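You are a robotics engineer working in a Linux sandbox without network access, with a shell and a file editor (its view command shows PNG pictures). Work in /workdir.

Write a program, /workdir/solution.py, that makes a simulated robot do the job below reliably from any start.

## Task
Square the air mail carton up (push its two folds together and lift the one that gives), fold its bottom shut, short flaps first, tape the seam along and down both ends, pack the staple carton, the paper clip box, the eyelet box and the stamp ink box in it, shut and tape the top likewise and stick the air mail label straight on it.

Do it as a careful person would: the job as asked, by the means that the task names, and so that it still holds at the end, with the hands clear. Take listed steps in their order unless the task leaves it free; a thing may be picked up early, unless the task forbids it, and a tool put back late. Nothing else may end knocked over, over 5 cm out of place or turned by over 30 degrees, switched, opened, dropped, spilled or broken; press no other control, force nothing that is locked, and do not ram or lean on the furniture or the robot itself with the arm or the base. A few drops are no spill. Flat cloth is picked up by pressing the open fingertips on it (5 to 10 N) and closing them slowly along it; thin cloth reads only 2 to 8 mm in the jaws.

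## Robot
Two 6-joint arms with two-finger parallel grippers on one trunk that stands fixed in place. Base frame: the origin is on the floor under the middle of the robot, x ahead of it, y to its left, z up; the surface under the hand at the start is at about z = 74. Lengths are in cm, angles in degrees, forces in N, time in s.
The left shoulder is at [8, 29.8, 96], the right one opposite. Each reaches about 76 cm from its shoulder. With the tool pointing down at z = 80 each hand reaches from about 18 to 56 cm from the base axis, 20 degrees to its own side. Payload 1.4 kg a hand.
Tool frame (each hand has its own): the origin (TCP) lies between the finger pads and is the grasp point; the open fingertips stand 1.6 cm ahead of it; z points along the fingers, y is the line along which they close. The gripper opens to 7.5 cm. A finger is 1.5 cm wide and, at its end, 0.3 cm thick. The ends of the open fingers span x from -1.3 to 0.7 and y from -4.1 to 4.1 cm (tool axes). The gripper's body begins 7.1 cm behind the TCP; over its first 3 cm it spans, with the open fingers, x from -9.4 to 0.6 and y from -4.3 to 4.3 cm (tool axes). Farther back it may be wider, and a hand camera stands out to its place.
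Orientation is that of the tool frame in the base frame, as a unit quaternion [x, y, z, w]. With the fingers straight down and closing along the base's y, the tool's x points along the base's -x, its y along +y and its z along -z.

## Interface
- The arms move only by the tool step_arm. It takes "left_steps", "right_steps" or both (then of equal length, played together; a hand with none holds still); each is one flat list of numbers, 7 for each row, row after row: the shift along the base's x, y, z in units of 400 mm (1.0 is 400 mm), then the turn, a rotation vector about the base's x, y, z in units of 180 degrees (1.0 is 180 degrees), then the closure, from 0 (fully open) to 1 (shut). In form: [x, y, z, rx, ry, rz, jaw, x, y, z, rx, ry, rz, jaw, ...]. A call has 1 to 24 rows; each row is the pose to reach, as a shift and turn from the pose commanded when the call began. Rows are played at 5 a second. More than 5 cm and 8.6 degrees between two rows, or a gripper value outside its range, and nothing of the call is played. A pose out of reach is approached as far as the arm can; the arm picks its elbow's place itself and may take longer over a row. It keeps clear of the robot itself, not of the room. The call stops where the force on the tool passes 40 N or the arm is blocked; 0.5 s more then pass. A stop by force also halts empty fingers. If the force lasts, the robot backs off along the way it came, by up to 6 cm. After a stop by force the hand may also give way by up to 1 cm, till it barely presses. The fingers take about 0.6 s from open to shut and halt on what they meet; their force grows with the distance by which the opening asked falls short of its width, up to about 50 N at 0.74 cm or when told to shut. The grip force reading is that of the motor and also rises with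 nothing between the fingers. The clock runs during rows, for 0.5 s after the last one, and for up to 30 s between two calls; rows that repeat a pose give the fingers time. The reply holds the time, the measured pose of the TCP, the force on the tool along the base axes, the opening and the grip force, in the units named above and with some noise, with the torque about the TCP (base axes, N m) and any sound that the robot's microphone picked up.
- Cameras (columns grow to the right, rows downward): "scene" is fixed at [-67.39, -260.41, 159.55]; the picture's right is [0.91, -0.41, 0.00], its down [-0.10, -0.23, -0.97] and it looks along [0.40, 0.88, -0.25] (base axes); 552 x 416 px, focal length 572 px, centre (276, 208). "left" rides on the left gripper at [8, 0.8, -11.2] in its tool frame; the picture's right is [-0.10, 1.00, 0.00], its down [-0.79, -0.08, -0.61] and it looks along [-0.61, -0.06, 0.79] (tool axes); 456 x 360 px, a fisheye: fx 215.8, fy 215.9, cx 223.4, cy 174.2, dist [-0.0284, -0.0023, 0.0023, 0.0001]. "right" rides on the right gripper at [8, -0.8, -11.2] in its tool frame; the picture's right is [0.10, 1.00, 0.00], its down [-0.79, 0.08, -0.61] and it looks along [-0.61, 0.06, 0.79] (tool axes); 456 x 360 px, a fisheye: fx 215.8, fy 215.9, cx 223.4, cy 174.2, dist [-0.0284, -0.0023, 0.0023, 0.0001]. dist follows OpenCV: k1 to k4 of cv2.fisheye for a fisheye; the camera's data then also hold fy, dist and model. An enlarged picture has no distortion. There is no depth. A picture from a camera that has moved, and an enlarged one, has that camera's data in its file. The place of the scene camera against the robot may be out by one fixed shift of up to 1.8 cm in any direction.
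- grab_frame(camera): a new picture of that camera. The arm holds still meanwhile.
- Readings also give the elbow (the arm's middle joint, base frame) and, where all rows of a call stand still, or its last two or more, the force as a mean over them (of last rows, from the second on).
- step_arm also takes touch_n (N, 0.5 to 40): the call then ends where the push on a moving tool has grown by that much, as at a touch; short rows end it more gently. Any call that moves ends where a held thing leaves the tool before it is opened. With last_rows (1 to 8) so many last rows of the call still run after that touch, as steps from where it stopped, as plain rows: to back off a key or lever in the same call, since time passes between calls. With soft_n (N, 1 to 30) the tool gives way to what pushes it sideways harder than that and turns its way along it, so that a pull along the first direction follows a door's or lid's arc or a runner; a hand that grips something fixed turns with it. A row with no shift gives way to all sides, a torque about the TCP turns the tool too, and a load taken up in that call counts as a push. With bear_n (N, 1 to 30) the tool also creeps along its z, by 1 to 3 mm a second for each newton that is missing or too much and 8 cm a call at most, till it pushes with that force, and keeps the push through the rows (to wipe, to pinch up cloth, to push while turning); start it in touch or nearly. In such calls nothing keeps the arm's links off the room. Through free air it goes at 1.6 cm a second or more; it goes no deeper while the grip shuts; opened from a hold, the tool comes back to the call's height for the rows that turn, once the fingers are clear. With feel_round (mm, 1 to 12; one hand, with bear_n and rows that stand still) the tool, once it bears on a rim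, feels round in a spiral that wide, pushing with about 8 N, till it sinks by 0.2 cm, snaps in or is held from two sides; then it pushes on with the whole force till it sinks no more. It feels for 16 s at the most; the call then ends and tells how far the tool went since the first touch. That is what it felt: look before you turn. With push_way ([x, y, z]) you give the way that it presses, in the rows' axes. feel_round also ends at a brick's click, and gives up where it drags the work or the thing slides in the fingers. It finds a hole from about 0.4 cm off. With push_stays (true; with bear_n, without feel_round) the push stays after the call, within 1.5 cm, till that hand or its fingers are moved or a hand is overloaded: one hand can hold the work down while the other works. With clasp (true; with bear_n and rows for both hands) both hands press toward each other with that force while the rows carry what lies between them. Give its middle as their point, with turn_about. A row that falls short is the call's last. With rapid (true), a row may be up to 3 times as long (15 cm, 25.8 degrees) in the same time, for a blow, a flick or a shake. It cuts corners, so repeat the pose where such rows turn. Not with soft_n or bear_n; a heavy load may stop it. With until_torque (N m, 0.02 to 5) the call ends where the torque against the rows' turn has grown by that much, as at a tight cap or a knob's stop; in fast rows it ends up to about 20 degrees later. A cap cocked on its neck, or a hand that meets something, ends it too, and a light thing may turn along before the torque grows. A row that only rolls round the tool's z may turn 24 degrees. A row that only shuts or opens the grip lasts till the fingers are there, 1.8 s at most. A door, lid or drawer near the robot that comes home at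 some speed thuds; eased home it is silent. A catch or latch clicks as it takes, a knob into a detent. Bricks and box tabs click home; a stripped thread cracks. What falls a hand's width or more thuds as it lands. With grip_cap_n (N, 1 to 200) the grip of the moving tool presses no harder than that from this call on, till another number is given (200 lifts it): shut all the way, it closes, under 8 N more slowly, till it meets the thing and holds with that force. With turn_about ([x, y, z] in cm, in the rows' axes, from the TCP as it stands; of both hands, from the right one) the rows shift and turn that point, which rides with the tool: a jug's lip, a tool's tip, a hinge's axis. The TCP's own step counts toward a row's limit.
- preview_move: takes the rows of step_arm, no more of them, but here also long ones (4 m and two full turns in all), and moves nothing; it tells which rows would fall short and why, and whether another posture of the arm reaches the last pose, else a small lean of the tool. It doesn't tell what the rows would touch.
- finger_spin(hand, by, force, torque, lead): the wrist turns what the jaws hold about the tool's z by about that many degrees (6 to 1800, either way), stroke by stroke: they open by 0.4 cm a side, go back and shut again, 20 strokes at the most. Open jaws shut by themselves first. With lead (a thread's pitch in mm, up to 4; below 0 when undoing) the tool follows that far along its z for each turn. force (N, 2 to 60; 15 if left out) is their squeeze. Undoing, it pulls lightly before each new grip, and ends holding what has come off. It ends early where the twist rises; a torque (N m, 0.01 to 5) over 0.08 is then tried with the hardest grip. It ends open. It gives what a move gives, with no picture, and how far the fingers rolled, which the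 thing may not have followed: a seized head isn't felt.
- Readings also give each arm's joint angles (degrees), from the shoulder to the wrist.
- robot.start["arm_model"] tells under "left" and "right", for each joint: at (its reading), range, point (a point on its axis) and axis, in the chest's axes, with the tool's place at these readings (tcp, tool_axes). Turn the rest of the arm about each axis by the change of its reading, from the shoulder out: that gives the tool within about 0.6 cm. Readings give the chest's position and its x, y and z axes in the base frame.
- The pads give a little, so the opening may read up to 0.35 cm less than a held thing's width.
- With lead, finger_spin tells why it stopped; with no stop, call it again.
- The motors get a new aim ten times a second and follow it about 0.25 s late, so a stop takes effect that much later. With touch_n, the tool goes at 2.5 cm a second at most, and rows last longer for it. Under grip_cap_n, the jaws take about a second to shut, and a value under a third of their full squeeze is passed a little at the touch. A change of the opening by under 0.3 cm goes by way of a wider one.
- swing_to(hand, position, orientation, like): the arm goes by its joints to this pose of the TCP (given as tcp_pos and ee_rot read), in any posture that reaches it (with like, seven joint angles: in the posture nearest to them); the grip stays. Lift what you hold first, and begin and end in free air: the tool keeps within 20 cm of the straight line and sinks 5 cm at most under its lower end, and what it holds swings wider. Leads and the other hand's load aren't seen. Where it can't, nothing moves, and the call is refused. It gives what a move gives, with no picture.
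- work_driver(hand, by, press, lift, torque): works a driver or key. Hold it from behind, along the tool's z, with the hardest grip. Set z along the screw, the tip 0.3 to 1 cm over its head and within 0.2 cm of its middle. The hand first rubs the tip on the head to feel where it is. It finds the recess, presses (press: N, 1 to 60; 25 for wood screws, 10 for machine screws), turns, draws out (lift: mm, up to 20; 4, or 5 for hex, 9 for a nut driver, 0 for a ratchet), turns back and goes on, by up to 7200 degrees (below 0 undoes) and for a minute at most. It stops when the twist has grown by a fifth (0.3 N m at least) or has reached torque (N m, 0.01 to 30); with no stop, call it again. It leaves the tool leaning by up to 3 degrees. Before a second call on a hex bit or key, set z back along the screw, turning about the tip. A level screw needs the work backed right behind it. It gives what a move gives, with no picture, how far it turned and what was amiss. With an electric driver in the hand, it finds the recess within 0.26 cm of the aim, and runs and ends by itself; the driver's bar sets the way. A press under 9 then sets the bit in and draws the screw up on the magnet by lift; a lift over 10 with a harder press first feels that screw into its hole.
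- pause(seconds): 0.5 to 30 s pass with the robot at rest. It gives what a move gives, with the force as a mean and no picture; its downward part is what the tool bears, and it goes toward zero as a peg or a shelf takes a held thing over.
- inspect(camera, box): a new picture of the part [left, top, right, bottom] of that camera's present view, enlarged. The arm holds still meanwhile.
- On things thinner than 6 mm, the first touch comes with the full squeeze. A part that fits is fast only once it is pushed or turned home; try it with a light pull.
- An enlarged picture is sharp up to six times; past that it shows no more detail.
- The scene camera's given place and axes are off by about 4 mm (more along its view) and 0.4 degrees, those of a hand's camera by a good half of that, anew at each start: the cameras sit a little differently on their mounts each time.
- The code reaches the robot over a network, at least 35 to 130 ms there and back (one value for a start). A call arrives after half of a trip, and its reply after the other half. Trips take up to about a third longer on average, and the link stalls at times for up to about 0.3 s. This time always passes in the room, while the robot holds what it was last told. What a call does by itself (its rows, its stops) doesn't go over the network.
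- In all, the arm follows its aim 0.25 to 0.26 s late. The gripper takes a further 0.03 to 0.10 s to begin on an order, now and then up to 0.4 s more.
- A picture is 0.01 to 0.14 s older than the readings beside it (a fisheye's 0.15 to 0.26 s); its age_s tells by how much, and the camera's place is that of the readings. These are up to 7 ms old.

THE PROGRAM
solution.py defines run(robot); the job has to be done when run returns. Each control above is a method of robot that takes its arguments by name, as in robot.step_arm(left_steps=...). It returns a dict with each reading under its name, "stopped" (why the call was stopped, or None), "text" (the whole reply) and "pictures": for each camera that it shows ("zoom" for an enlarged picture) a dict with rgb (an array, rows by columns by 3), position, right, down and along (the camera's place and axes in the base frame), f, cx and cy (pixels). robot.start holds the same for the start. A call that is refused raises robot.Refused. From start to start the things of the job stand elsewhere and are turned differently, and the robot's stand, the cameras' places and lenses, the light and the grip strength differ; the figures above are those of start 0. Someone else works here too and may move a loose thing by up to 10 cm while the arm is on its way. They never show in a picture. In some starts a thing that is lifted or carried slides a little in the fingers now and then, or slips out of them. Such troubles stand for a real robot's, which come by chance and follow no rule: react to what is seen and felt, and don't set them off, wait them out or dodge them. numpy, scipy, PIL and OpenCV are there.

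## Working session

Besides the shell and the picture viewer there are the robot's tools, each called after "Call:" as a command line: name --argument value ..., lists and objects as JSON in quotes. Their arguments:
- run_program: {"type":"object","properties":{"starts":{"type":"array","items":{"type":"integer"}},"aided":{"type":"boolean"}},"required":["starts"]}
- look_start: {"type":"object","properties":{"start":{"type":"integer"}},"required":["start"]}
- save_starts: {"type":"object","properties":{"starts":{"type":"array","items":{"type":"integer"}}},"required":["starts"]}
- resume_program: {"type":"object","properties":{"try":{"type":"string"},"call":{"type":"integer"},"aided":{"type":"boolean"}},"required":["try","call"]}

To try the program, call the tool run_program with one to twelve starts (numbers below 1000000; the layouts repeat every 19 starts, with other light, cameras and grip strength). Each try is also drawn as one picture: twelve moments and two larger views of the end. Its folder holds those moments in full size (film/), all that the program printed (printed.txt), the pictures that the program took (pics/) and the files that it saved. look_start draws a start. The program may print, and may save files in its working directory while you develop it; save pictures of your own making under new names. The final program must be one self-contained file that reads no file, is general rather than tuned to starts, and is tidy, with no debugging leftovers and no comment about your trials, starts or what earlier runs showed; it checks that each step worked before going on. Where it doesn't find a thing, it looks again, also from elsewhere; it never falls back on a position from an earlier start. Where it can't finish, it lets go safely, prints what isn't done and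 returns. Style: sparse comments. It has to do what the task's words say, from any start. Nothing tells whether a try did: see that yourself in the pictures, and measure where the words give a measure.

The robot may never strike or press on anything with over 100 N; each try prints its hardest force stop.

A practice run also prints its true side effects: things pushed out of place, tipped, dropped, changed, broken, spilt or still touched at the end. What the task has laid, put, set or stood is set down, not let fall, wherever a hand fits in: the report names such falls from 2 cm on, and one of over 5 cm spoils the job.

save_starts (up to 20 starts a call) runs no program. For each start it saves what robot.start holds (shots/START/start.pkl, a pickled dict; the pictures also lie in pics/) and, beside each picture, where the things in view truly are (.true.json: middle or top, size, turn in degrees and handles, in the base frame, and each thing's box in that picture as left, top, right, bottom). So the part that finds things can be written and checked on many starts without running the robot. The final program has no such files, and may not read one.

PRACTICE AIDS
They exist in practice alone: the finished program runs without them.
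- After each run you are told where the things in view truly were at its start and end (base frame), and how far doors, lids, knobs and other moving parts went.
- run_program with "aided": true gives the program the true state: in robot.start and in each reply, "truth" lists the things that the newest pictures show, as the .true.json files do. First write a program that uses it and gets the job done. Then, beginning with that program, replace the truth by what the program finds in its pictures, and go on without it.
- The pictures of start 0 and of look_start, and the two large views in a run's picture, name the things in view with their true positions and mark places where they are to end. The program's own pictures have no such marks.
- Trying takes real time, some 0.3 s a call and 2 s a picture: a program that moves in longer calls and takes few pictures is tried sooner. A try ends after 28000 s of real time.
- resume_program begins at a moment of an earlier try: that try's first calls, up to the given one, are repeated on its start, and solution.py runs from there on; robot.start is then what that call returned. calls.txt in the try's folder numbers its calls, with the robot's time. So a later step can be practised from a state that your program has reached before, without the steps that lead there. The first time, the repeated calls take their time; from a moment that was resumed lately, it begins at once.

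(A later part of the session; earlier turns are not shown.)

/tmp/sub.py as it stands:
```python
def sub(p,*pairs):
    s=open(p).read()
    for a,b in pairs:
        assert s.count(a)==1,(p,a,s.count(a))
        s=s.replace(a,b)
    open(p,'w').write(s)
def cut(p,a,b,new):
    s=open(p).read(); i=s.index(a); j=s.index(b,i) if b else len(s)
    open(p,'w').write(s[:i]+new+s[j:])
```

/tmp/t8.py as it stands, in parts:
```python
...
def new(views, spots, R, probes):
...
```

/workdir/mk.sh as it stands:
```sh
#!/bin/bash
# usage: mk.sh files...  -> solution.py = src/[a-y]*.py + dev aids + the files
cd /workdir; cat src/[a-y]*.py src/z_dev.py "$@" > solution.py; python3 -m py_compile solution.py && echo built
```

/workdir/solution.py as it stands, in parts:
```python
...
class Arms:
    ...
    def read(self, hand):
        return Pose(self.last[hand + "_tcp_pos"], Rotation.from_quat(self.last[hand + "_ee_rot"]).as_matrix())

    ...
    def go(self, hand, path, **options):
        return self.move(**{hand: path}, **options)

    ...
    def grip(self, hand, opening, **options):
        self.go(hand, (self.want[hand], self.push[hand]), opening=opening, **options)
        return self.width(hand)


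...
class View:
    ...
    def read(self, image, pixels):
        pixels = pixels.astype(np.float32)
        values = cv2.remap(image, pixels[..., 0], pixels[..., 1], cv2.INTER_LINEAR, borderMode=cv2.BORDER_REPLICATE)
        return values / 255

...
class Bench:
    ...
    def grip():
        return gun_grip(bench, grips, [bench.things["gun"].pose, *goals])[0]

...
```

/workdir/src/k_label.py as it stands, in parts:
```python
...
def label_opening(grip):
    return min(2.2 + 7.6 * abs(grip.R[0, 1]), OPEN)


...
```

Call:
resume_program --try "053_start120" --call 449 --aided true

```text
start 120: the program ran to its end; ended at 850 s after 28 calls; force stops 0; side effects: ac label is still touched; picture: runs/054_start120/film.png
truly, at the start (base frame, cm): air mail carton middle [32.2, 3.7, 74.2], turned -94.0 degrees; staple carton middle [33.9, 25.0, 75.5], turned 38.0 degrees; air mail carton inside top [27.7, 4.1, 81.3], turned -94.0 degrees; paper clip box middle [60.2, 35.9, 75.2], turned -121.0 degrees; eyelet box middle [28.7, 34.5, 75.4], turned 102.0 degrees; stamp ink box middle [46.0, 52.0, 75.7], turned -17.0 degrees; air mail label middle [57.0, -41.1, 81.5], turned -102.0 degrees; air mail carton back bottom flap middle [22.5, -9.6, 75.1], turned to 0.0 degrees (shut 90.0, open 0.0); air mail carton back wall middle [31.1, -10.2, 75.1], turned to 178.0 degrees (shut 90.0, open 0.0); air mail carton front bottom flap middle [23.6, 4.4, 74.2], turned to 0.0 degrees (shut 90.0, open 0.0); air mail carton back top flap middle [39.8, -10.9, 75.1], turned to 0.0 degrees (shut 90.0, open 0.0); air mail carton left bottom flap middle [24.2, 7.8, 74.8], turned to 0.0 degrees (shut 90.0, open 0.0); air mail carton left wall middle [32.4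, 7.2, 74.8], turned to 2.0 degrees (shut 90.0, open 0.0); air mail carton front top flap middle [40.8, 3.1, 74.2], turned to 0.0 degrees (shut 90.0, open 0.0); air mail carton left top flap middle [40.7, 6.6, 74.8], turned to 0.0 degrees (shut 90.0, open 0.0); blue tape gun middle [34.1, -30.4, 76.9], turned 15.0 degrees
truly, at the end (base frame, cm): air mail carton middle [43.2, 1.8, 79.2], turned -92.0 degrees; staple carton middle [35.0, 3.6, 76.1], turned -92.0 degrees; air mail carton inside top [36.1, 2.1, 74.8], turned -92.0 degrees; eyelet box middle [39.2, -5.0, 76.1], turned -91.0 degrees; stamp ink box middle [40.4, 3.2, 76.3], turned -93.0 degrees; air mail label middle [57.4, -41.2, 82.7], turned -102.0 degrees; label feeder middle [59.5, -41.7, 77.7], turned -102.0 degrees; blue tape gun middle [35.2, -42.5, 76.9], turned 54.0 degrees; air mail carton left wall middle [36.5, 12.5, 79.2], turned to 87.4 degrees (shut 90.0, open 0.0); air mail carton left top flap middle [36.5, 8.9, 83.8], turned to 91.9 degrees (shut 90.0, open 0.0); air mail carton back top flap middle [32.4, 1.7, 84.3], turned to 90.1 degrees (shut 90.0, open 0.0); air mail carton left bottom flap middle [36.5, 8.9, 74.5], turned to 89.7 degrees (shut 90.0, open 0.0); air mail carton front top flap middle [39.7, 2.0, 84.3], turned to 90.4 degrees (shut 90.0, open 0.0); air mail carton right top flap middle [35.6, -5.3, 83.8], turned to 92.0 degrees (shut 90.0, open 0.0); air mail carton back wall middle [28.9, 1.8, 79.2], turned to 92.6 degrees (shut 90.0, open 0.0); air mail carton back bottom flap middle [32.4, 1.7, 74.2], turned to 90.0 degrees (shut 90.0, open 0.0)
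truly, parts that move: air mail carton back bottom flap turns from 90 (shut) to 0 (open) degrees: 0 at the start, 0 to 90.4 on the way, 90 at the end; air mail carton back wall turns from 90 (shut) to 0 (open) degrees: 178 at the start, 45 to 178 on the way, 92.6 at the end; air mail carton front bottom flap turns from 90 (shut) to 0 (open) degrees: 0 at the start, 0 to 90.4 on the way, 90 at the end; air mail carton back top flap turns from 90 (shut) to 0 (open) degrees: 0 at the start, -10.6 to 90.4 on the way, 90.1 at the end; air mail carton left bottom flap turns from 90 (shut) to 0 (open) degrees: 0 at the start, 0 to 151.2 on the way, 89.7 at the end; air mail carton left wall turns from 90 (shut) to 0 (open) degrees: 2 at the start, 2 to 135 on the way, 87.4 at the end; air mail carton front top flap turns from 90 (shut) to 0 (open) degrees: 0 at the start, -15.2 to 90.4 on the way, 90.4 at the end; air mail carton left top flap turns from 90 (shut) to 0 (open) degrees: 0 at the start, 0 to 152.7 on the way, 91.9 at the end
```

```bash
cd /workdir && ls runs | tail -30 && cat runs/054_start120/log.txt | tail -40 && ls runs/054_start120 && cat dev/r4.py
```

```text
050_start60
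051_start58
051_start60
051_start61
051_start62
051_start63
051_start66
051_start69
051_start72
051_start73
051_start75
051_start76
051_start78
052_start114
052_start115
052_start116
052_start117
052_start118
052_start119
052_start120
052_start121
052_start122
052_start123
052_start124
052_start125
053_start115
053_start117
053_start119
053_start120
054_start120
==== 10 stick the label on
[450] ~stick_label:4 | l (30.5 36.0 99.5) e(-0.0 0.0 -0.0) F(-1 -0 -1) w0.0  bt=90 ft=90 lb=90 lt=92 lw=87 rt=92
[451] ~take_label:2 | r (48.6 -39.9 86.6) e(-0.0 0.0 -0.1) F(0 -0 1) w7.1  bt=90 ft=90 lb=90 lt=92 lw=87 rt=92
[452] SEE label (56.9 -41.6 81.5) hd -11  0.78/42 ERR(-0.1 -0.5 -0.0)(-0.0 0.0 1.0)
GRIP skew 0 pitch 40
[453] take_label:5 | r (53.7 -41.1 82.9) e(0.1 0.1 0.1) F(-0 0 1) w7.1  bt=90 ft=90 lb=90 lt=92 lw=87 rt=92
[454] take_label:7 | r (53.7 -41.0 82.9) e(0.1 0.1 0.1) F(-1 0 0) w7.0  bt=90 ft=90 lb=90 lt=92 lw=87 rt=92
[457] take_label:7 | r (53.7 -41.0 82.8) e(0.1 0.1 0.0) F(-1 0 0) w6.0  bb=90 bt=90 ft=90 lb=90 lt=92 lw=87
[460] take_label:7 | r (53.7 -41.0 82.8) e(0.1 0.1 0.0) F(-1 1 0) w5.0  bb=90 bt=90 ft=90 lb=90 lt=92 lw=87
[463] take_label:7 | r (53.7 -41.0 82.8) e(0.1 0.1 0.0) F(-1 0 0) w4.0  bb=90 bt=90 ft=90 lb=90 lt=92 lw=87
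[466] take_label:7 | r (53.7 -41.0 82.8) e(0.1 0.1 0.0) F(-1 0 0) w3.0  bb=90 bt=90 ft=90 lb=90 lt=92 lw=87
[469] take_label:7 | r (53.7 -41.0 82.8) e(0.1 0.1 0.0) F(-1 1 0) w2.0  bb=90 bt=90 ft=90 lb=90 lt=92 lw=87
[472] take_label:7 | r (53.6 -41.0 82.7) e(0.0 0.1 -0.1) F(-1 0 0) w1.0  bb=90 bt=90 ft=90 lb=90 lt=92 lw=87
[475] take_label:7 | r (53.7 -41.0 82.7) e(0.1 0.1 0.0) F(-4 1 3) w0.0  bb=90 bt=90 ft=90 lb=90 lt=92 lw=87
FAILED Failed('enough')
calls.txt
film
film.png
log.txt
pics
printed.txt
s_455_lab7.png
s_458_lab6.png
s_461_lab5.png
s_464_lab4.png
s_467_lab3.png
s_470_lab2.png
s_473_lab1.png
s_476_lab0.png
solution.py
v_452_label.jpg
v_452_label.pkl
w_452_take_label_r.pkl
w_456_take_label_r.pkl
w_459_take_label_r.pkl
w_462_take_label_r.pkl
w_465_take_label_r.pkl
w_468_take_label_r.pkl
w_471_take_label_r.pkl
w_474_take_label_r.pkl
w_477_take_label_r.pkl
def take_label(bench, grip):
    arms = bench.arms
    there = bench.hover("label", lambda: {"right": to_label(bench.things["label"].pose, grip)[0]}, label_opening(grip))
    label = bench.things["label"].pose
    log("GRIP skew %.0f pitch %.0f" % (np.degrees(np.arcsin(grip.R[1,2])), np.degrees(np.arcsin(abs(grip.R[0,1])))))
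    arms.go("right", to_label(label, grip)[1:], speed=5, hold=1)
    for w in (7, 6, 5, 4, 3, 2, 1, 0):
        arms.grip("right", w, hold=2)
        snap(label @ (-3, 0, 0), 22, 'lab%d' % w); bench.views(["right"])
    raise Failed("enough")
def run(robot): dev_run(robot, 10, resume={120: ("053_start120", 10)})
```

```bash
cd /workdir && cat src/k_label.py && wc -l src/*.py
```

```text
# ---------------------------------------------------------------- labelling

PEEL = vec(-1.9, 0, 0)


def label_grip(skew, pitch, roll):
    """The fingertips on the label's free end, which is bent up by the pitch about the feeder's edge."""
    return Pose(PEEL, rot(Y, pitch)) @ Pose(-1.9 * X, rot(Z, skew) @ frame(X, -Z) @ rot(Z, roll)) @ Pose(-1.6 * Z)


def label_opening(grip):
    return min(2.2 + 7.6 * abs(grip.R[0, 1]), OPEN)


def label_place(lid):
    return lid @ Pose((0, -2.9, 0.1))


def to_label(label, grip):
    at = label @ grip
    return [at.shifted(up * Z - back * flat(heading(at.R[:, 2]))) for back, up in ((5, 4), (5, 0), (0, 0))]


def off_feeder(label, grip):
    return [(label @ grip).shifted(up * Z - back * label.R[:, 0]) for back, up in ((3.5, 0.8), (5, 11))]


def laying(place, grip, angle):
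    """The hand on the arc about the label's far end."""
    return place @ Pose(10 * (X - rot(Y, angle) @ X) - (0.6, 0, 0.35)) @ grip


def dabbing(place, along, up, force=0.0):
    return tip(place @ (along, 0, up), leaning(100, 42)), -force * Z


def label_plan(bench):
    """The grip to take the label with, the grip to lay it with and the carton's place that leave most room."""
    room, label, carton, best = bench.room, bench.things["label"].pose, bench.things["carton"], (None, -np.inf)
    lids = [Pose((*bench.spot[:2], lid_of(carton).p[2]), rot(Z, yaw)) for yaw in (90, 80, 70)]
    for skew, roll in itertools.product((0, -10, 10, -20, 20, -30, 30), (90, -90)):
        grip = label_grip(skew, 22, roll)
        lid, lay = room.easiest("right", lids, lambda lid: [laying(label_place(lid), grip, a) for a in (0, 60)], ("carton",), 1.5, 2)
        herded = carton.at(lid @ lid_of(carton).inv() @ carton.pose)
        obstacles = np.vstack([room.obstacles(("label", "feeder", "carton")), herded.boxes()])
        for pitch in (20, 30, 40, 50):
            pick = label_grip(skew, pitch, roll)
            ease = room.ease("right", to_label(label, pick) + off_feeder(label, pick), obstacles, label_opening(pick))
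            score = min(ease, lay, 2) - 0.01 * abs(skew) - 0.01 * pitch
            best = max(best, ((pick, grip, lid), score), key=lambda pair: pair[1])
    return best[0]


def take_label(bench, grip):
    """Pinches the label's free end and peels it off; says whether the feeder is then seen bare."""
    arms = bench.arms
    there = bench.hover("label", lambda: {"right": to_label(bench.things["label"].pose, grip)[0]}, label_opening(grip))
    label = bench.things["label"].pose
    bench.room.fixed["feeder"] = FEEDER.at(label).boxes()
    if not there:
        return False
    arms.go("right", to_label(label, grip)[1:], speed=5, hold=1)
    arms.grip("right", 0)
    arms.go("right", off_feeder(label, grip)[0], speed=3)
    arms.go("right", off_feeder(label, grip)[1], speed=6, hold=1)
    return probed(bench.views(["right"]), label.p[None], label.R, LABEL.probes[:1])[0] < 0.3


def present_label(bench, grip):
    """Holds the label over its place."""
    def poses():
        place = label_place(lid_of(bench.things["carton"]))
        return {"left": dabbing(place, 12, 9)[0], "right": laying(place, grip, 75)}

    bench.room.held["right"] = placed(grip.inv(), beads(2 * PEEL, (2, 0, -6), 3.5, 3))
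    bench.room.travel(**poses(), opening={"left": 3.5}, speed=12, spin=25, hold=1)
    bench.follow("carton", poses, None, LOOSE)


def lay_label(bench, grip):
    """Lowers the label from its far end on, presses it down with the left hand and draws the right one out."""
    arms, place = bench.arms, label_place(lid_of(bench.things["carton"]))

    def dab(along):
        arms.go("left", [arms.want["left"].shifted(1.5 * Z), dabbing(place, along, 1.5), dabbing(place, along, 0.3),
                         dabbing(place, along, 0.3, 6)], speed=4, hold=1)

    arms.go("right", laying(place, grip, 55), speed=3, spin=15, hold=1)
    arms.go("right", [laying(place, grip, angle) for angle in (45, 35, 25, 15, 6)], speed=3, hold=1)
    arms.go("left", dabbing(place, 3, 2), speed=10)
    for along in (3, 0):
        dab(along)
    bench.room.held["right"] = NOTHING
    arms.shift("right", 0.5 * Z, opening=1.4, hold=2)
    arms.shift("right", -3.5 * place.R[:, 0], speed=2, hold=1)
    arms.shift("right", -6 * place.R[:, 0] + 4 * Z, speed=8)
    for along in (-3.2, -5.2, 1, 5.2):
        dab(along)
    arms.go("left", [arms.want["left"], dabbing(place, 12, 9)], speed=8)
    bench.things["label"] = LABEL.at(place)


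def check_label(bench):
    views = []
    for place in LOOKOUTS[::-1]:
        views += bench.look_from(place)
        if bench.see("carton", views, LOOSE) and bench.see("label", views, radius=4):
            label = lid_of(bench.things["carton"]).inv() @ bench.things["label"].pose
            if abs(heading(label.R[:, 0])) < 8:
                return
    raise Failed("the label is not seen to sit straight on the carton")


def stick_label(bench):
    for attempt in range(4):
        pick, grip, lid = label_plan(bench)
        herd(bench, lid)
        bench.room.travel(left=HOME["left"])
        if take_label(bench, pick.shifted(0.25 * attempt * X)):
            present_label(bench, grip)
            lay_label(bench, grip)
            return check_label(bench)
    raise Failed("the label did not come off the feeder")
   345 src/a_core.py
   105 src/b_things.py
   175 src/c_room.py
   285 src/d_eyes.py
   120 src/e_bench.py
   279 src/f_carry.py
   241 src/g_carton.py
   138 src/h_fold.py
   160 src/i_tape.py
    79 src/j_pack.py
   125 src/k_label.py
    20 src/y_run.py
   282 src/z_dev.py
    14 src/zz_main.py
  2368 total
```

```bash
cd /workdir && cat src/a_core.py && sed -n '/==== 10/,$p' runs/053_start120/log.txt | head -30;  sed -n '/==== 10/,$p' runs/053_start119/log.txt | head -30
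```

```text
"""Erect, tape, pack, shut and label an air mail carton with two arms."""
import contextlib
import copy
import functools
import itertools

import cv2
import numpy as np
from scipy.linalg import block_diag
from scipy.spatial.distance import cdist
from scipy.spatial.transform import Rotation

X, Y, Z = np.eye(3)
HANDS = ("left", "right")
SIDE = {"left": 1.0, "right": -1.0}
OTHER = {"left": "right", "right": "left"}
TABLE = 74.0


class Failed(Exception):
    """A step that did not work and cannot be mended."""


def vec(*a):
    return np.array(a, float)


def unit(v):
    v = np.asarray(v, float)
    return v / np.linalg.norm(v)


def rot(axis, degrees):
    return cv2.Rodrigues(unit(axis) * np.radians(degrees))[0]


def turn(rotation_vector):
    return cv2.Rodrigues(np.radians(rotation_vector))[0]


def rotvec(R):
    return Rotation.from_matrix(R).as_rotvec(degrees=True)


def wrap(angle, period=360.0):
    return (angle + period / 2) % period - period / 2


def heading(v):
    return np.degrees(np.arctan2(v[1], v[0]))


def flat(degrees):
    return vec(np.cos(np.radians(degrees)), np.sin(np.radians(degrees)), 0)


def frame(z, x):
    """Axes with z as given and x as near as possible to the given one."""
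    z = unit(z)
    x = unit(x - z * np.dot(x, z))
    return np.column_stack([x, np.cross(z, x), z])


def down(yaw=0.0, lean=0.0):
    """Fingers down with the camera behind them; a lean lifts the tips toward the yaw."""
    return rot(Z, yaw) @ rot(Y, -lean) @ frame(-Z, -X)


class Pose:
    """A rigid placement: position p and axes R."""

    def __init__(self, p=(0, 0, 0), R=np.eye(3)):
        self.p, self.R = np.array(p, float), np.array(R, float)

    def __matmul__(self, other):
        if isinstance(other, Pose):
            return Pose(self.p + self.R @ other.p, self.R @ other.R)
        return self.p + np.asarray(other, float) @ self.R.T

    def inv(self):
        return Pose(-self.R.T @ self.p, self.R.T)

    def shifted(self, d):
        return Pose(self.p + d, self.R)

    def turned(self, axis, degrees, about=None):
        Q = rot(axis, degrees)
        about = self.p if about is None else np.asarray(about, float)
        return Pose(about + Q @ (self.p - about), Q @ self.R)

    def toward(self, other, t):
        return Pose(self.p + t * (other.p - self.p), turn(t * rotvec(other.R @ self.R.T)) @ self.R)

    def gap(self, other):
        return np.linalg.norm(other.p - self.p), np.linalg.norm(rotvec(other.R @ self.R.T))

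    def near(self, other, distance, angle):
        return max(np.divide(self.gap(other), (distance, angle))) < 1


# ---------------------------------------------------------------- arm model

UPPER, FORE, FORE_BEND = 26.4, np.hypot(24.5, 6.0), np.degrees(np.arctan2(6.0, 24.5))
STIFFNESS = vec(80, 80, 80, 10, 10, 10)
FRICTION = vec(0.27, 0.52, 0.52, 0.4, 0.43, 0.37)
TIP = vec(-0.2, 0, 1.6)
OPEN = 7.5
LIMITS = np.array([[-148, 148], [-88, 118], [22, 175], [-88, 88], [2, 178], [-118, 118]], float)


def joints(hand, pose):
    """The six joint angles for a tool pose, and the arm's spare length."""
    x, _, z = pose.R.T
    wrist = pose.p - 16.63 * z - 4.4 * x - vec(6, 30 * SIDE[hand], 96)
    q1 = heading(wrist)
    out, side = flat(q1), flat(q1 + 90)
    pitch = np.degrees(np.arctan2(-z[2], z @ out))
    swing = np.degrees(np.arcsin(np.clip(z @ side, -1, 1)))
    r = wrist @ out - 2 - 7.4 * np.cos(np.radians(pitch))
    h = wrist[2] + 7.4 * np.sin(np.radians(pitch))
    d = np.hypot(r, h)
    bend = np.degrees(np.arccos(np.clip((d * d - UPPER ** 2 - FORE ** 2) / (2 * UPPER * FORE), -1, 1)))
    q2 = np.degrees(np.arctan2(r, h) - np.arctan2(FORE * np.sin(np.radians(bend)),
                                                  UPPER + FORE * np.cos(np.radians(bend))))
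    q3 = bend + FORE_BEND
    q4 = wrap(pitch - (q2 + q3 - 90))
    rest = rot(Z, q1) @ rot(Y, pitch) @ rot(Z, swing) @ frame(X, -Z)
    roll = heading(rest.T @ x)
    return vec(q1, q2, q3, q4, 90 + swing, roll), UPPER + FORE - d


def chain(hand, q):
    """The tool pose at these joint angles, with each joint's place and axis."""
    base, plane = vec(6, 30 * SIDE[hand], 96), rot(Z, q[0])
    shoulder = base + 2 * plane[:, 0]
    elbow = shoulder + UPPER * (plane @ rot(Y, q[1]))[:, 2]
    knuckle = elbow + FORE * (plane @ rot(Y, q[1] + q[2] - FORE_BEND))[:, 2]
    link = plane @ rot(Y, q[1] + q[2] + q[3] - 90)
    wrist = knuckle + 7.4 * link[:, 0]
    R = link @ rot(Z, q[4] - 90) @ frame(X, -Z) @ rot(Z, q[5])
    places = np.array([base, shoulder, elbow, knuckle, wrist, wrist])
    axes = np.array([Z, plane[:, 1], plane[:, 1], plane[:, 1], link[:, 2], R[:, 2]])
    return Pose(wrist + 16.63 * R[:, 2] + 4.4 * R[:, 0], R), places, axes


def tip(point, R):
    """The tool pose that has the fingertips at the point."""
    return Pose(point - R @ TIP, R)


def margin(hand, pose):
    """How many degrees the pose keeps from the nearest joint stop or from full stretch."""
    q, spare = joints(hand, pose)
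    room = np.minimum(q - LIMITS[:, 0], LIMITS[:, 1] - q)
    room[4] -= 8
    return min(room.min(), 8 * spare)


def twist(place, axis, about):
    """The shift and turn of a point for one degree round an axis through a place."""
    return np.r_[np.radians(np.cross(axis, about - place)), axis]


class Flaws:
    """How far an arm truly is from its readings: joint offsets, its base's shift and tilt, its camera's seat."""

    SPREAD = vec(0.6, 1.0, 0.8, 2.4, 0.9, 2.4, 0.45, 0.5, 0.4, 0.3, 0.5, 0.2, 0.2, 0.25, 0.3, 0.3, 0.3)

    def __init__(self, hand, values=np.zeros(17)):
        self.hand, self.values = hand, values
        self.foot = vec(6, 30 * SIDE[hand], 96)
        usual, places, axes = chain(hand, joints(hand, Pose((38, 22 * SIDE[hand], 84), down()))[0])
        turns = [(p, a) for p, a in zip(places, axes)] + [(self.foot, X), (self.foot, Y)]
        self.made_up = np.array([twist(p, a, usual.p)[:3] for p, a in turns])
        tilt = vec(*values[9:11] + (-0.25 * SIDE[hand], -0.9), 0)
        shift = values[6:9] + (0, 0.4 * SIDE[hand], 0.15) - np.r_[values[:6], tilt[:2]] @ self.made_up
        self.base = Pose(self.foot + shift, turn(tilt)) @ Pose(-self.foot)
        self.seat = Pose(values[11:14], turn(values[14:]))

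    def offsets(self, q):
        pose, places, axes = chain(self.hand, q)
        weight = np.einsum("ij,ij->i", axes, np.cross(pose @ (-3.5, 0, -11) - places, -0.1 * Z))
        return self.values[:6] + weight * (0, 0, 0, 0.45, 1.0, 1.0) + (0, 0.7, 0, 0, 0, 0)

    def true(self, read):
        q = joints(self.hand, read)[0]
        return self.base @ chain(self.hand, q + self.offsets(q))[0]

    def levers(self, tool, camera):
        """How each of the values shifts and turns the camera."""
        _, places, axes = chain(self.hand, joints(self.hand, tool)[0])
        turns = [(p, a) for p, a in zip(places, axes)] + [(self.foot, X), (self.foot, Y)]
        turns = np.array([twist(p, a, camera.p) for p, a in turns]) - np.pad(self.made_up, ((0, 0), (0, 3)))
        return np.vstack([turns[:6], np.eye(3, 6), turns[6:], np.kron(np.eye(2), camera.R.T)]).T

    def command(self, pose, forces, trail):
        """The command under which the soft arm stands at the pose and exerts these (force, tool point) pairs.

        The trail is dragged behind the joints, to tell which way friction acts. At a joint's stop the first
        pair's point keeps its place and the orientation gives way."""
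        pose, point = self.base.inv() @ pose, forces[0][1]
        q = joints(self.hand, pose)[0]
        reached, places, axes = chain(self.hand, q)
        torques = sum(np.einsum("ij,ij->i", axes, np.cross((pose @ at - places) / 100, force)) for force, at in forces)
        q = q - self.offsets(q) + np.degrees(torques / STIFFNESS)
        trail[:] = np.clip(trail, q - 0.5, q + 0.5)
        q = q + 2 * FRICTION * (q - trail)
        goal = chain(self.hand, q)[0] @ point + pose @ point - reached @ point
        for _ in range(10):
            q = np.clip(q, *LIMITS.T)
            reached, places, axes = chain(self.hand, q)
            miss = goal - reached @ point
            if np.linalg.norm(miss) < 0.02:
                break
            levers = np.cross(axes, reached @ point - places) * ((q > LIMITS[:, 0]) & (q < LIMITS[:, 1]))[:, None]
            q = q + np.degrees(levers @ np.linalg.solve(levers.T @ levers + 9 * np.eye(3), miss))
        return reached


def bridge(before, row, stride):
    """The row of commands, led up to by as many rows as strides of this length need."""
    parts = max(int(max(np.divide(before[h].gap(row[h]), (stride, 8.5)))) + 1 for h in row)
    return [{h: before[h].toward(row[h], (k + 1) / parts) for h in row} for k in range(parts)]


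class Arms:
    """Moves both arms. A waypoint is a pose, or a pose and the force that the hand is to exert there."""

    def __init__(self, robot):
        self.robot = robot
        self.last = robot.start
        self.flaws = {h: Flaws(h) for h in HANDS}
        self.want = {h: self.pose(h) for h in HANDS}
        self.told = {h: self.read(h) for h in HANDS}
        self.trail = {h: joints(h, self.read(h))[0] for h in HANDS}
        self.push = {h: np.zeros(3) for h in HANDS}
        self.point = {h: TIP for h in HANDS}
        self.load = {h: (np.zeros(3), TIP) for h in HANDS}
        self.opening = {h: OPEN for h in HANDS}
        self.lost = set()

    def read(self, hand):
        return Pose(self.last[hand + "_tcp_pos"], Rotation.from_quat(self.last[hand + "_ee_rot"]).as_matrix())

    def pose(self, hand):
        return self.flaws[hand].true(self.read(hand))

    def tip(self, hand):
        return self.pose(hand) @ TIP

    def force(self, hand):
        return np.array(self.last.get(hand + "_mean force", self.last[hand + "_force"]))

    def width(self, hand):
        return self.last[hand + "_gripper_width"]

    def wait(self, seconds=0.5):
        self.last = self.robot.pause(seconds=seconds)

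    def move(self, left=None, right=None, speed=20.0, spin=40.0, opening=None, hold=0, **options):
        """Go through one waypoint or a list of them a hand; returns why that was cut short, or None."""
        paths = {h: p if isinstance(p, list) else [p] for h, p in zip(HANDS, (left, right)) if p is not None}
        legs = max(len(p) for p in paths.values())
        for h, p in paths.items():
            p = [w if isinstance(w, tuple) else (w, np.zeros(3)) for w in p]
            paths[h] = [(self.want[h], self.push[h])] + p + p[-1:] * (legs - len(p))
            asked = opening.get(h) if isinstance(opening, dict) else opening
            self.opening[h] = self.opening[h] if asked is None else asked

        def lasts(a, b):
            far, angle = a[0].gap(b[0])
            return max(far / speed, angle / spin, np.linalg.norm(b[1] - a[1]) / (3 * speed), 1e-6)

        ends = np.cumsum([0] + [max(lasts(p[i], p[i + 1]) for p in paths.values()) for i in range(legs)])
        marks = [0.0]
        for end in ends[1:]:
            if end - marks[-1] > 0.12 or end == ends[-1]:
                marks += list(np.linspace(marks[-1], end, max(int(np.ceil((end - marks[-1]) * 5 - 1e-6)), 1) + 1)[1:])
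        rows = []
        for t in marks[1:] + marks[-1:] * hold:
            i = int(np.clip(np.searchsorted(ends, t - 1e-9) - 1, 0, legs - 1))
            share = min((t - ends[i]) / (ends[i + 1] - ends[i]), 1.0)
            row = {}
            for h, p in paths.items():
                push = p[i][1] + share * (p[i + 1][1] - p[i][1])
                row[h] = self.flaws[h].command(p[i][0].toward(p[i + 1][0], share),
                                               [(push, self.point[h]), self.load[h]], self.trail[h])
            rows += bridge(rows[-1] if rows else self.told, row, 4.9)
        for h, p in paths.items():
            self.want[h], self.push[h] = p[-1]
        return self._play(rows, options)

    def _play(self, rows, options):
        while rows:
            size = -(-len(rows) // -(-len(rows) // 24))
            part, rows = {h: [row[h] for row in rows[:size]] for h in rows[0]}, rows[size:]
            steps = {h + "_steps": [float(v) for pose in poses for v in
                                    (*(pose.p - self.told[h].p) / 40, *rotvec(pose.R @ self.told[h].R.T) / 180,
                                     1 - self.opening[h] / OPEN)] for h, poses in part.items()}
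            self.last = self.robot.step_arm(**steps, **options)
            self.told.update({h: poses[-1] for h, poses in part.items()})
            short = any(key.startswith(h + " hand out of reach") for h in part for key in self.last)
            why = self.last["stopped"] or ("out of reach" if short else None)
            if why:
                # An arm that merely sags under its load may be taken for blocked at a call's end.
                sagged = "blocked" in why and any(f"row {size} ({h}" in why and self.load[h][0].any() for h in part)
                self._take_stock(part, go_on=sagged and rows)
                if not (sagged and rows):
                    return None if sagged else why
                rows[:1] = bridge(self.told, rows[0], 1.5)
        return None

    def _take_stock(self, moved, go_on):
        """A stop sets both arms' aims to where they are, so a hand that was holding something down presses anew."""
        hands = HANDS if self.last["stopped"] else moved
        pressing = {h: self.told[h] for h in hands if h not in moved and self.push[h].any()}
        self.wait(0.7)
        self.lost.update(hands)
        for h in hands:
            self.told[h] = self.flaws[h].command(self.pose(h), [self.load[h]], self.trail[h])
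            if h in moved and not go_on:
                self.want[h], self.push[h] = self.pose(h), np.zeros(3)
        if pressing:
            self._play(bridge(self.told, pressing, 1.5), {})

    def astray(self, hand):
        return hand in self.lost or np.linalg.norm(self.tip(hand) - self.want[hand] @ TIP) > 1.6

    def regain(self, hand):
        """After a stop the robot's aim is only roughly known; the tool's miss in free air tells the rest."""
        self.wait(0.7)
        pose, want, told = self.pose(hand), self.want[hand], self.told[hand]
        self.told[hand] = Pose(told.p + pose.p - want.p, pose.R @ want.R.T @ told.R)
        self.lost.discard(hand)
        self.go(hand, want, speed=8, hold=1)

    def go(self, hand, path, **options):
        return self.move(**{hand: path}, **options)

    def shift(self, hand, by, **options):
        return self.go(hand, self.want[hand].shifted(by), **options)

    def grip(self, hand, opening, **options):
        self.go(hand, (self.want[hand], self.push[hand]), opening=opening, **options)
        return self.width(hand)
==== 10 stick the label on
[450] ~stick_label:4 | l (30.5 36.0 99.5) e(-0.1 0.0 0.0) F(-2 -1 -1) w0.0  bt=90 ft=90 lb=90 lt=92 lw=87 rt=92
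[451] ~take_label:3 | r (48.6 -39.9 86.6) e(-0.0 0.0 -0.1) F(-0 0 1) w7.1  bt=90 ft=90 lb=90 lt=92 lw=87 rt=92
[452] SEE label (56.9 -41.6 81.5) hd -11  0.78/42 ERR(-0.1 -0.5 -0.0)(-0.0 0.0 0.9)
[453] take_label:8 | r (53.7 -41.0 82.8) e(0.1 0.1 0.1) F(-1 -0 0) w7.1  bt=90 ft=90 lb=90 lt=92 lw=87 rt=92
[454] take_label:9 | r (53.5 -41.0 82.9) e(-0.1 0.1 0.2) F(-3 0 2) w0.0  bt=90 ft=90 lb=90 lt=92 lw=87 rt=92
[455] take_label:10 | r (50.3 -40.5 83.5) e(0.1 -0.1 0.0) F(0 0 -1) w0.0  bt=90 ft=90 lb=90 lt=92 lw=87 rt=92
[456] take_label:11 | r (48.7 -40.0 93.6) e(0.1 0.1 -0.2) F(0 0 0) w0.0  bt=90 ft=90 lb=90 lt=92 lw=87 rt=92
FEEDER white (0.00)
[459] ~present_label:7 | r (39.3 4.9 94.6) e(-0.1 0.0 -0.0) F(-0 0 1) w0.0  bt=90 fb=90 ft=90 lb=90 lt=92 lw=87 rt=92
[460] ~present_label:7 | l (39.4 13.7 93.6) e(-0.1 -0.0 -0.0) F(-1 0 1) w3.5  bt=90 fb=90 ft=90 lb=90 lt=92 lw=87 rt=92
[461] ~present_label:8 | l (39.4 13.7 93.6) e(-0.2 -0.0 -0.0) F(0 0 1) w3.5 | r (39.2 4.9 94.6) e(-0.1 0.0 -0.1) F(0 -0 1) w0.0  bt=90 fb=90 ft=90 lb=90 lt=92 lw=87 rt=92
[463] SEE carton (35.9 2.2 79.3) hd 88  0.80/152 shape(87 86 93 77 93 88 94 90 93) ERR(-0.2 0.1 0.1)(0.1 0.1 0.2)(-0 -4 4 -13 3 -2 2 -1 1)
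[464] lay_label:8 | r (38.9 1.6 92.7) e(-0.0 -0.1 -0.5) F(1 -0 -1) w0.0  bb=90 bt=90 fb=90 ft=90 lt=92 lw=87 rt=92
[465] lay_label:9 | r (38.8 -2.4 86.0) e(-0.0 0.0 -0.1) F(-0 -1 0) w0.0  bb=90 bt=90 fb=90 ft=90 lt=92 lw=87 rt=92
[466] lay_label:10 | l (38.8 4.6 86.6) e(-0.1 -0.1 0.0) F(0 1 1) w3.5  bt=90 fb=90 ft=90 lb=90 lt=92 lw=87 rt=92
[467] dab:1 | l (38.6 4.8 85.1) e(-0.3 0.1 0.2) F(0 1 8) w3.5  bt=90 fb=90 ft=90 lb=90 lt=92 lw=87 rt=92
[468] dab:1 | l (38.9 1.7 85.1) e(0.1 -0.0 0.1) F(0 0 10) w3.5  bt=90 fb=90 ft=90 lb=90 lt=92 lw=87 rt=92
[469] lay_label:14 | r (38.6 -2.6 85.7) e(-0.2 -0.1 -0.8) F(0 0 -1) w1.4  bt=90 fb=90 ft=90 lb=90 lt=92 lw=87 rt=92
[470] lay_label:15 | r (38.7 -6.0 86.3) e(-0.0 0.0 -0.3) F(2 1 -1) w1.4  bt=90 fb=90 ft=90 lb=90 lt=92 lw=87 rt=92
[471] lay_label:16 | r (38.3 -12.0 90.4) e(-0.1 -0.0 -0.1) F(0 1 -2) w1.4  bt=90 fb=90 ft=90 lb=90 lt=92 lw=87 rt=92
[472] dab:1 | l (38.6 -1.4 85.1) e(-0.1 0.0 0.1) F(0 -0 6) w3.5  bb=90 bt=90 fb=90 ft=90 lt=92 lw=87 rt=92
[473] dab:1 | l (38.5 -3.5 85.0) e(-0.1 -0.1 0.1) F(1 2 9) w3.5  bb=90 bt=90 fb=90 ft=90 lb=90 lt=92 rt=92
[474] dab:1 | l (38.8 2.8 85.0) e(0.0 0.1 0.1) F(-1 -0 8) w3.5  bt=90 fb=90 ft=90 lb=90 lt=92 lw=87 rt=92
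[475] dab:1 | l (39.0 7.0 85.0) e(0.1 0.1 0.1) F(-1 -0 8) w3.5  bt=90 fb=90 ft=90 lb=90 lt=92 lw=87 rt=92
[476] lay_label:19 | l (39.2 13.7 93.6) e(0.0 -0.0 -0.1) F(-0 -1 -0) w3.5  bt=90 fb=90 ft=90 lb=90 lt=92 lw=87 rt=92
[477] ~check_label:3 | l (27.5 21.3 103.7) e(-0.1 -0.0 -0.0) F(0 0 -1) w0.0 | r (27.7 -21.4 103.8) e(0.1 -0.1 0.1) F(0 -0 -1) w0.0  bt=90 ft=90 lb=90 lt=92 lw=87 rt=92
[479] SEE carton (35.8 2.2 79.3) hd 88  0.82/199 shape(88 85 93 80 92 88 94 88 93) ERR(-0.2 0.1 0.1)(0.1 0.1 -0.1)(0 -5 3 -10 3 -2 2 -2 1)
[479] SEE label (38.5 1.9 84.6) hd 87  0.70/42 ERR(-0.2 0.1 0.1)(-0.0 -0.0 -0.2)
CHECKPOINT 11 call 480 t=896 cpu=28
```

```bash
cd /workdir && python3 -c "
from PIL import Image
import glob
fs=sorted(glob.glob('runs/054_start120/s_*.png'))
ims=[Image.open(f) for f in fs]
print(ims[0].size)
w,h=ims[0].size
s=400/w
M=Image.new('RGB',(1600,int(h*s)*2))
for i,im in enumerate(ims): M.paste(im.resize((400,int(h*s))),((i%4)*400,(i//4)*int(h*s)))
M.save('pics/m.png')
"; grep -n "pause" runs/052_start120/calls.txt runs/052_start119/calls.txt | head
```

```text
(552, 416)
runs/052_start120/calls.txt:33:33 51.1 s pause
runs/052_start120/calls.txt:53:53 78.8 s pause
runs/052_start120/calls.txt:67:67 97.0 s pause
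runs/052_start120/calls.txt:82:82 116.0 s pause
runs/052_start120/calls.txt:112:112 164.5 s pause
runs/052_start120/calls.txt:137:137 224.4 s pause
runs/052_start120/calls.txt:147:147 250.5 s pause
runs/052_start120/calls.txt:169:169 288.8 s pause
runs/052_start120/calls.txt:173:173 302.5 s pause
runs/052_start120/calls.txt:224:224 405.7 s pause
```

View /workdir/pics/m.png

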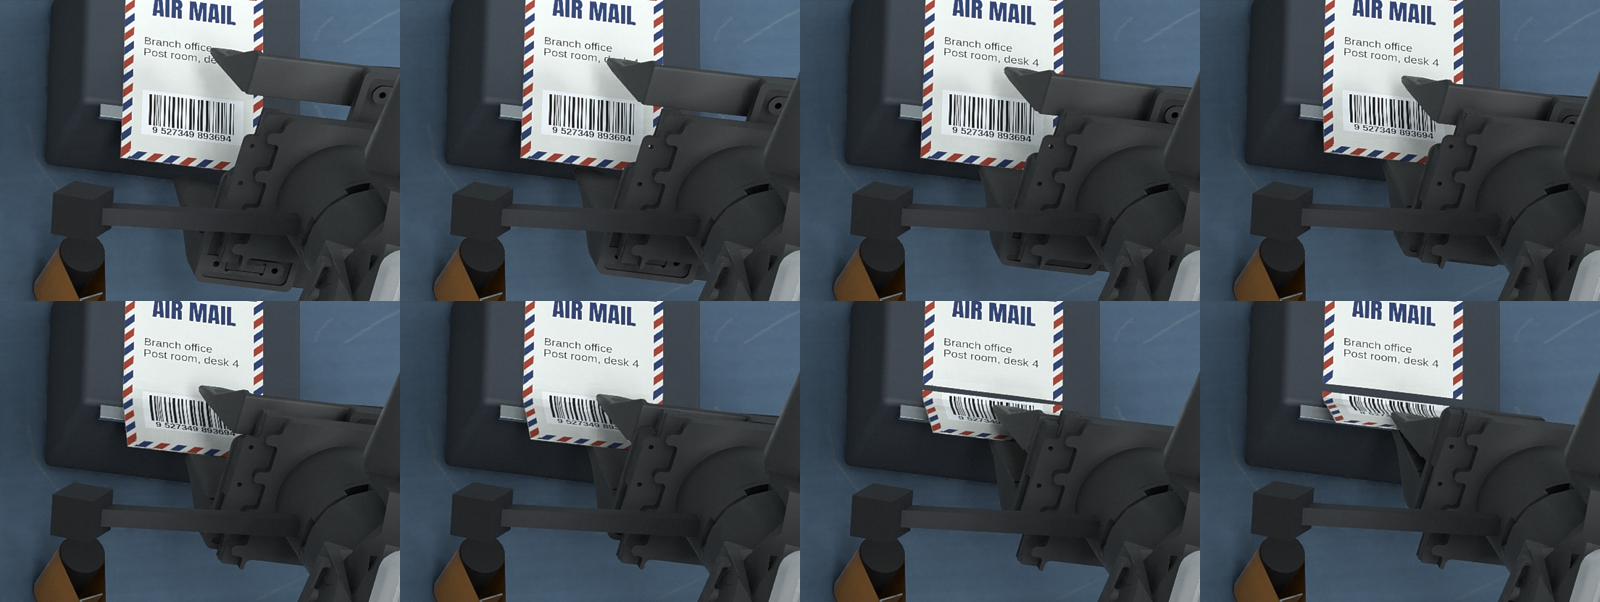

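```bash
cd /workdir && cat > /tmp/e.py <<'E'
exec(open('/tmp/sub.py').read())
sub('src/k_label.py', ('''    arms.grip("right", 0)
    arms.go("right", off_feeder''', '''    for opening in np.linspace(label_opening(grip), 0, 8)[1:]:
        arms.grip("right", opening)
    arms.go("right", off_feeder'''))
E
python3 /tmp/e.py && cat dev/r1.py && ./mk.sh dev/r1.py && python3 -c "import ast;ast.parse(open('solution.py').read())" && wc solution.py
```

```text
def run(robot): dev_run(robot)
built
  2356  14270 113358 solution.py
```

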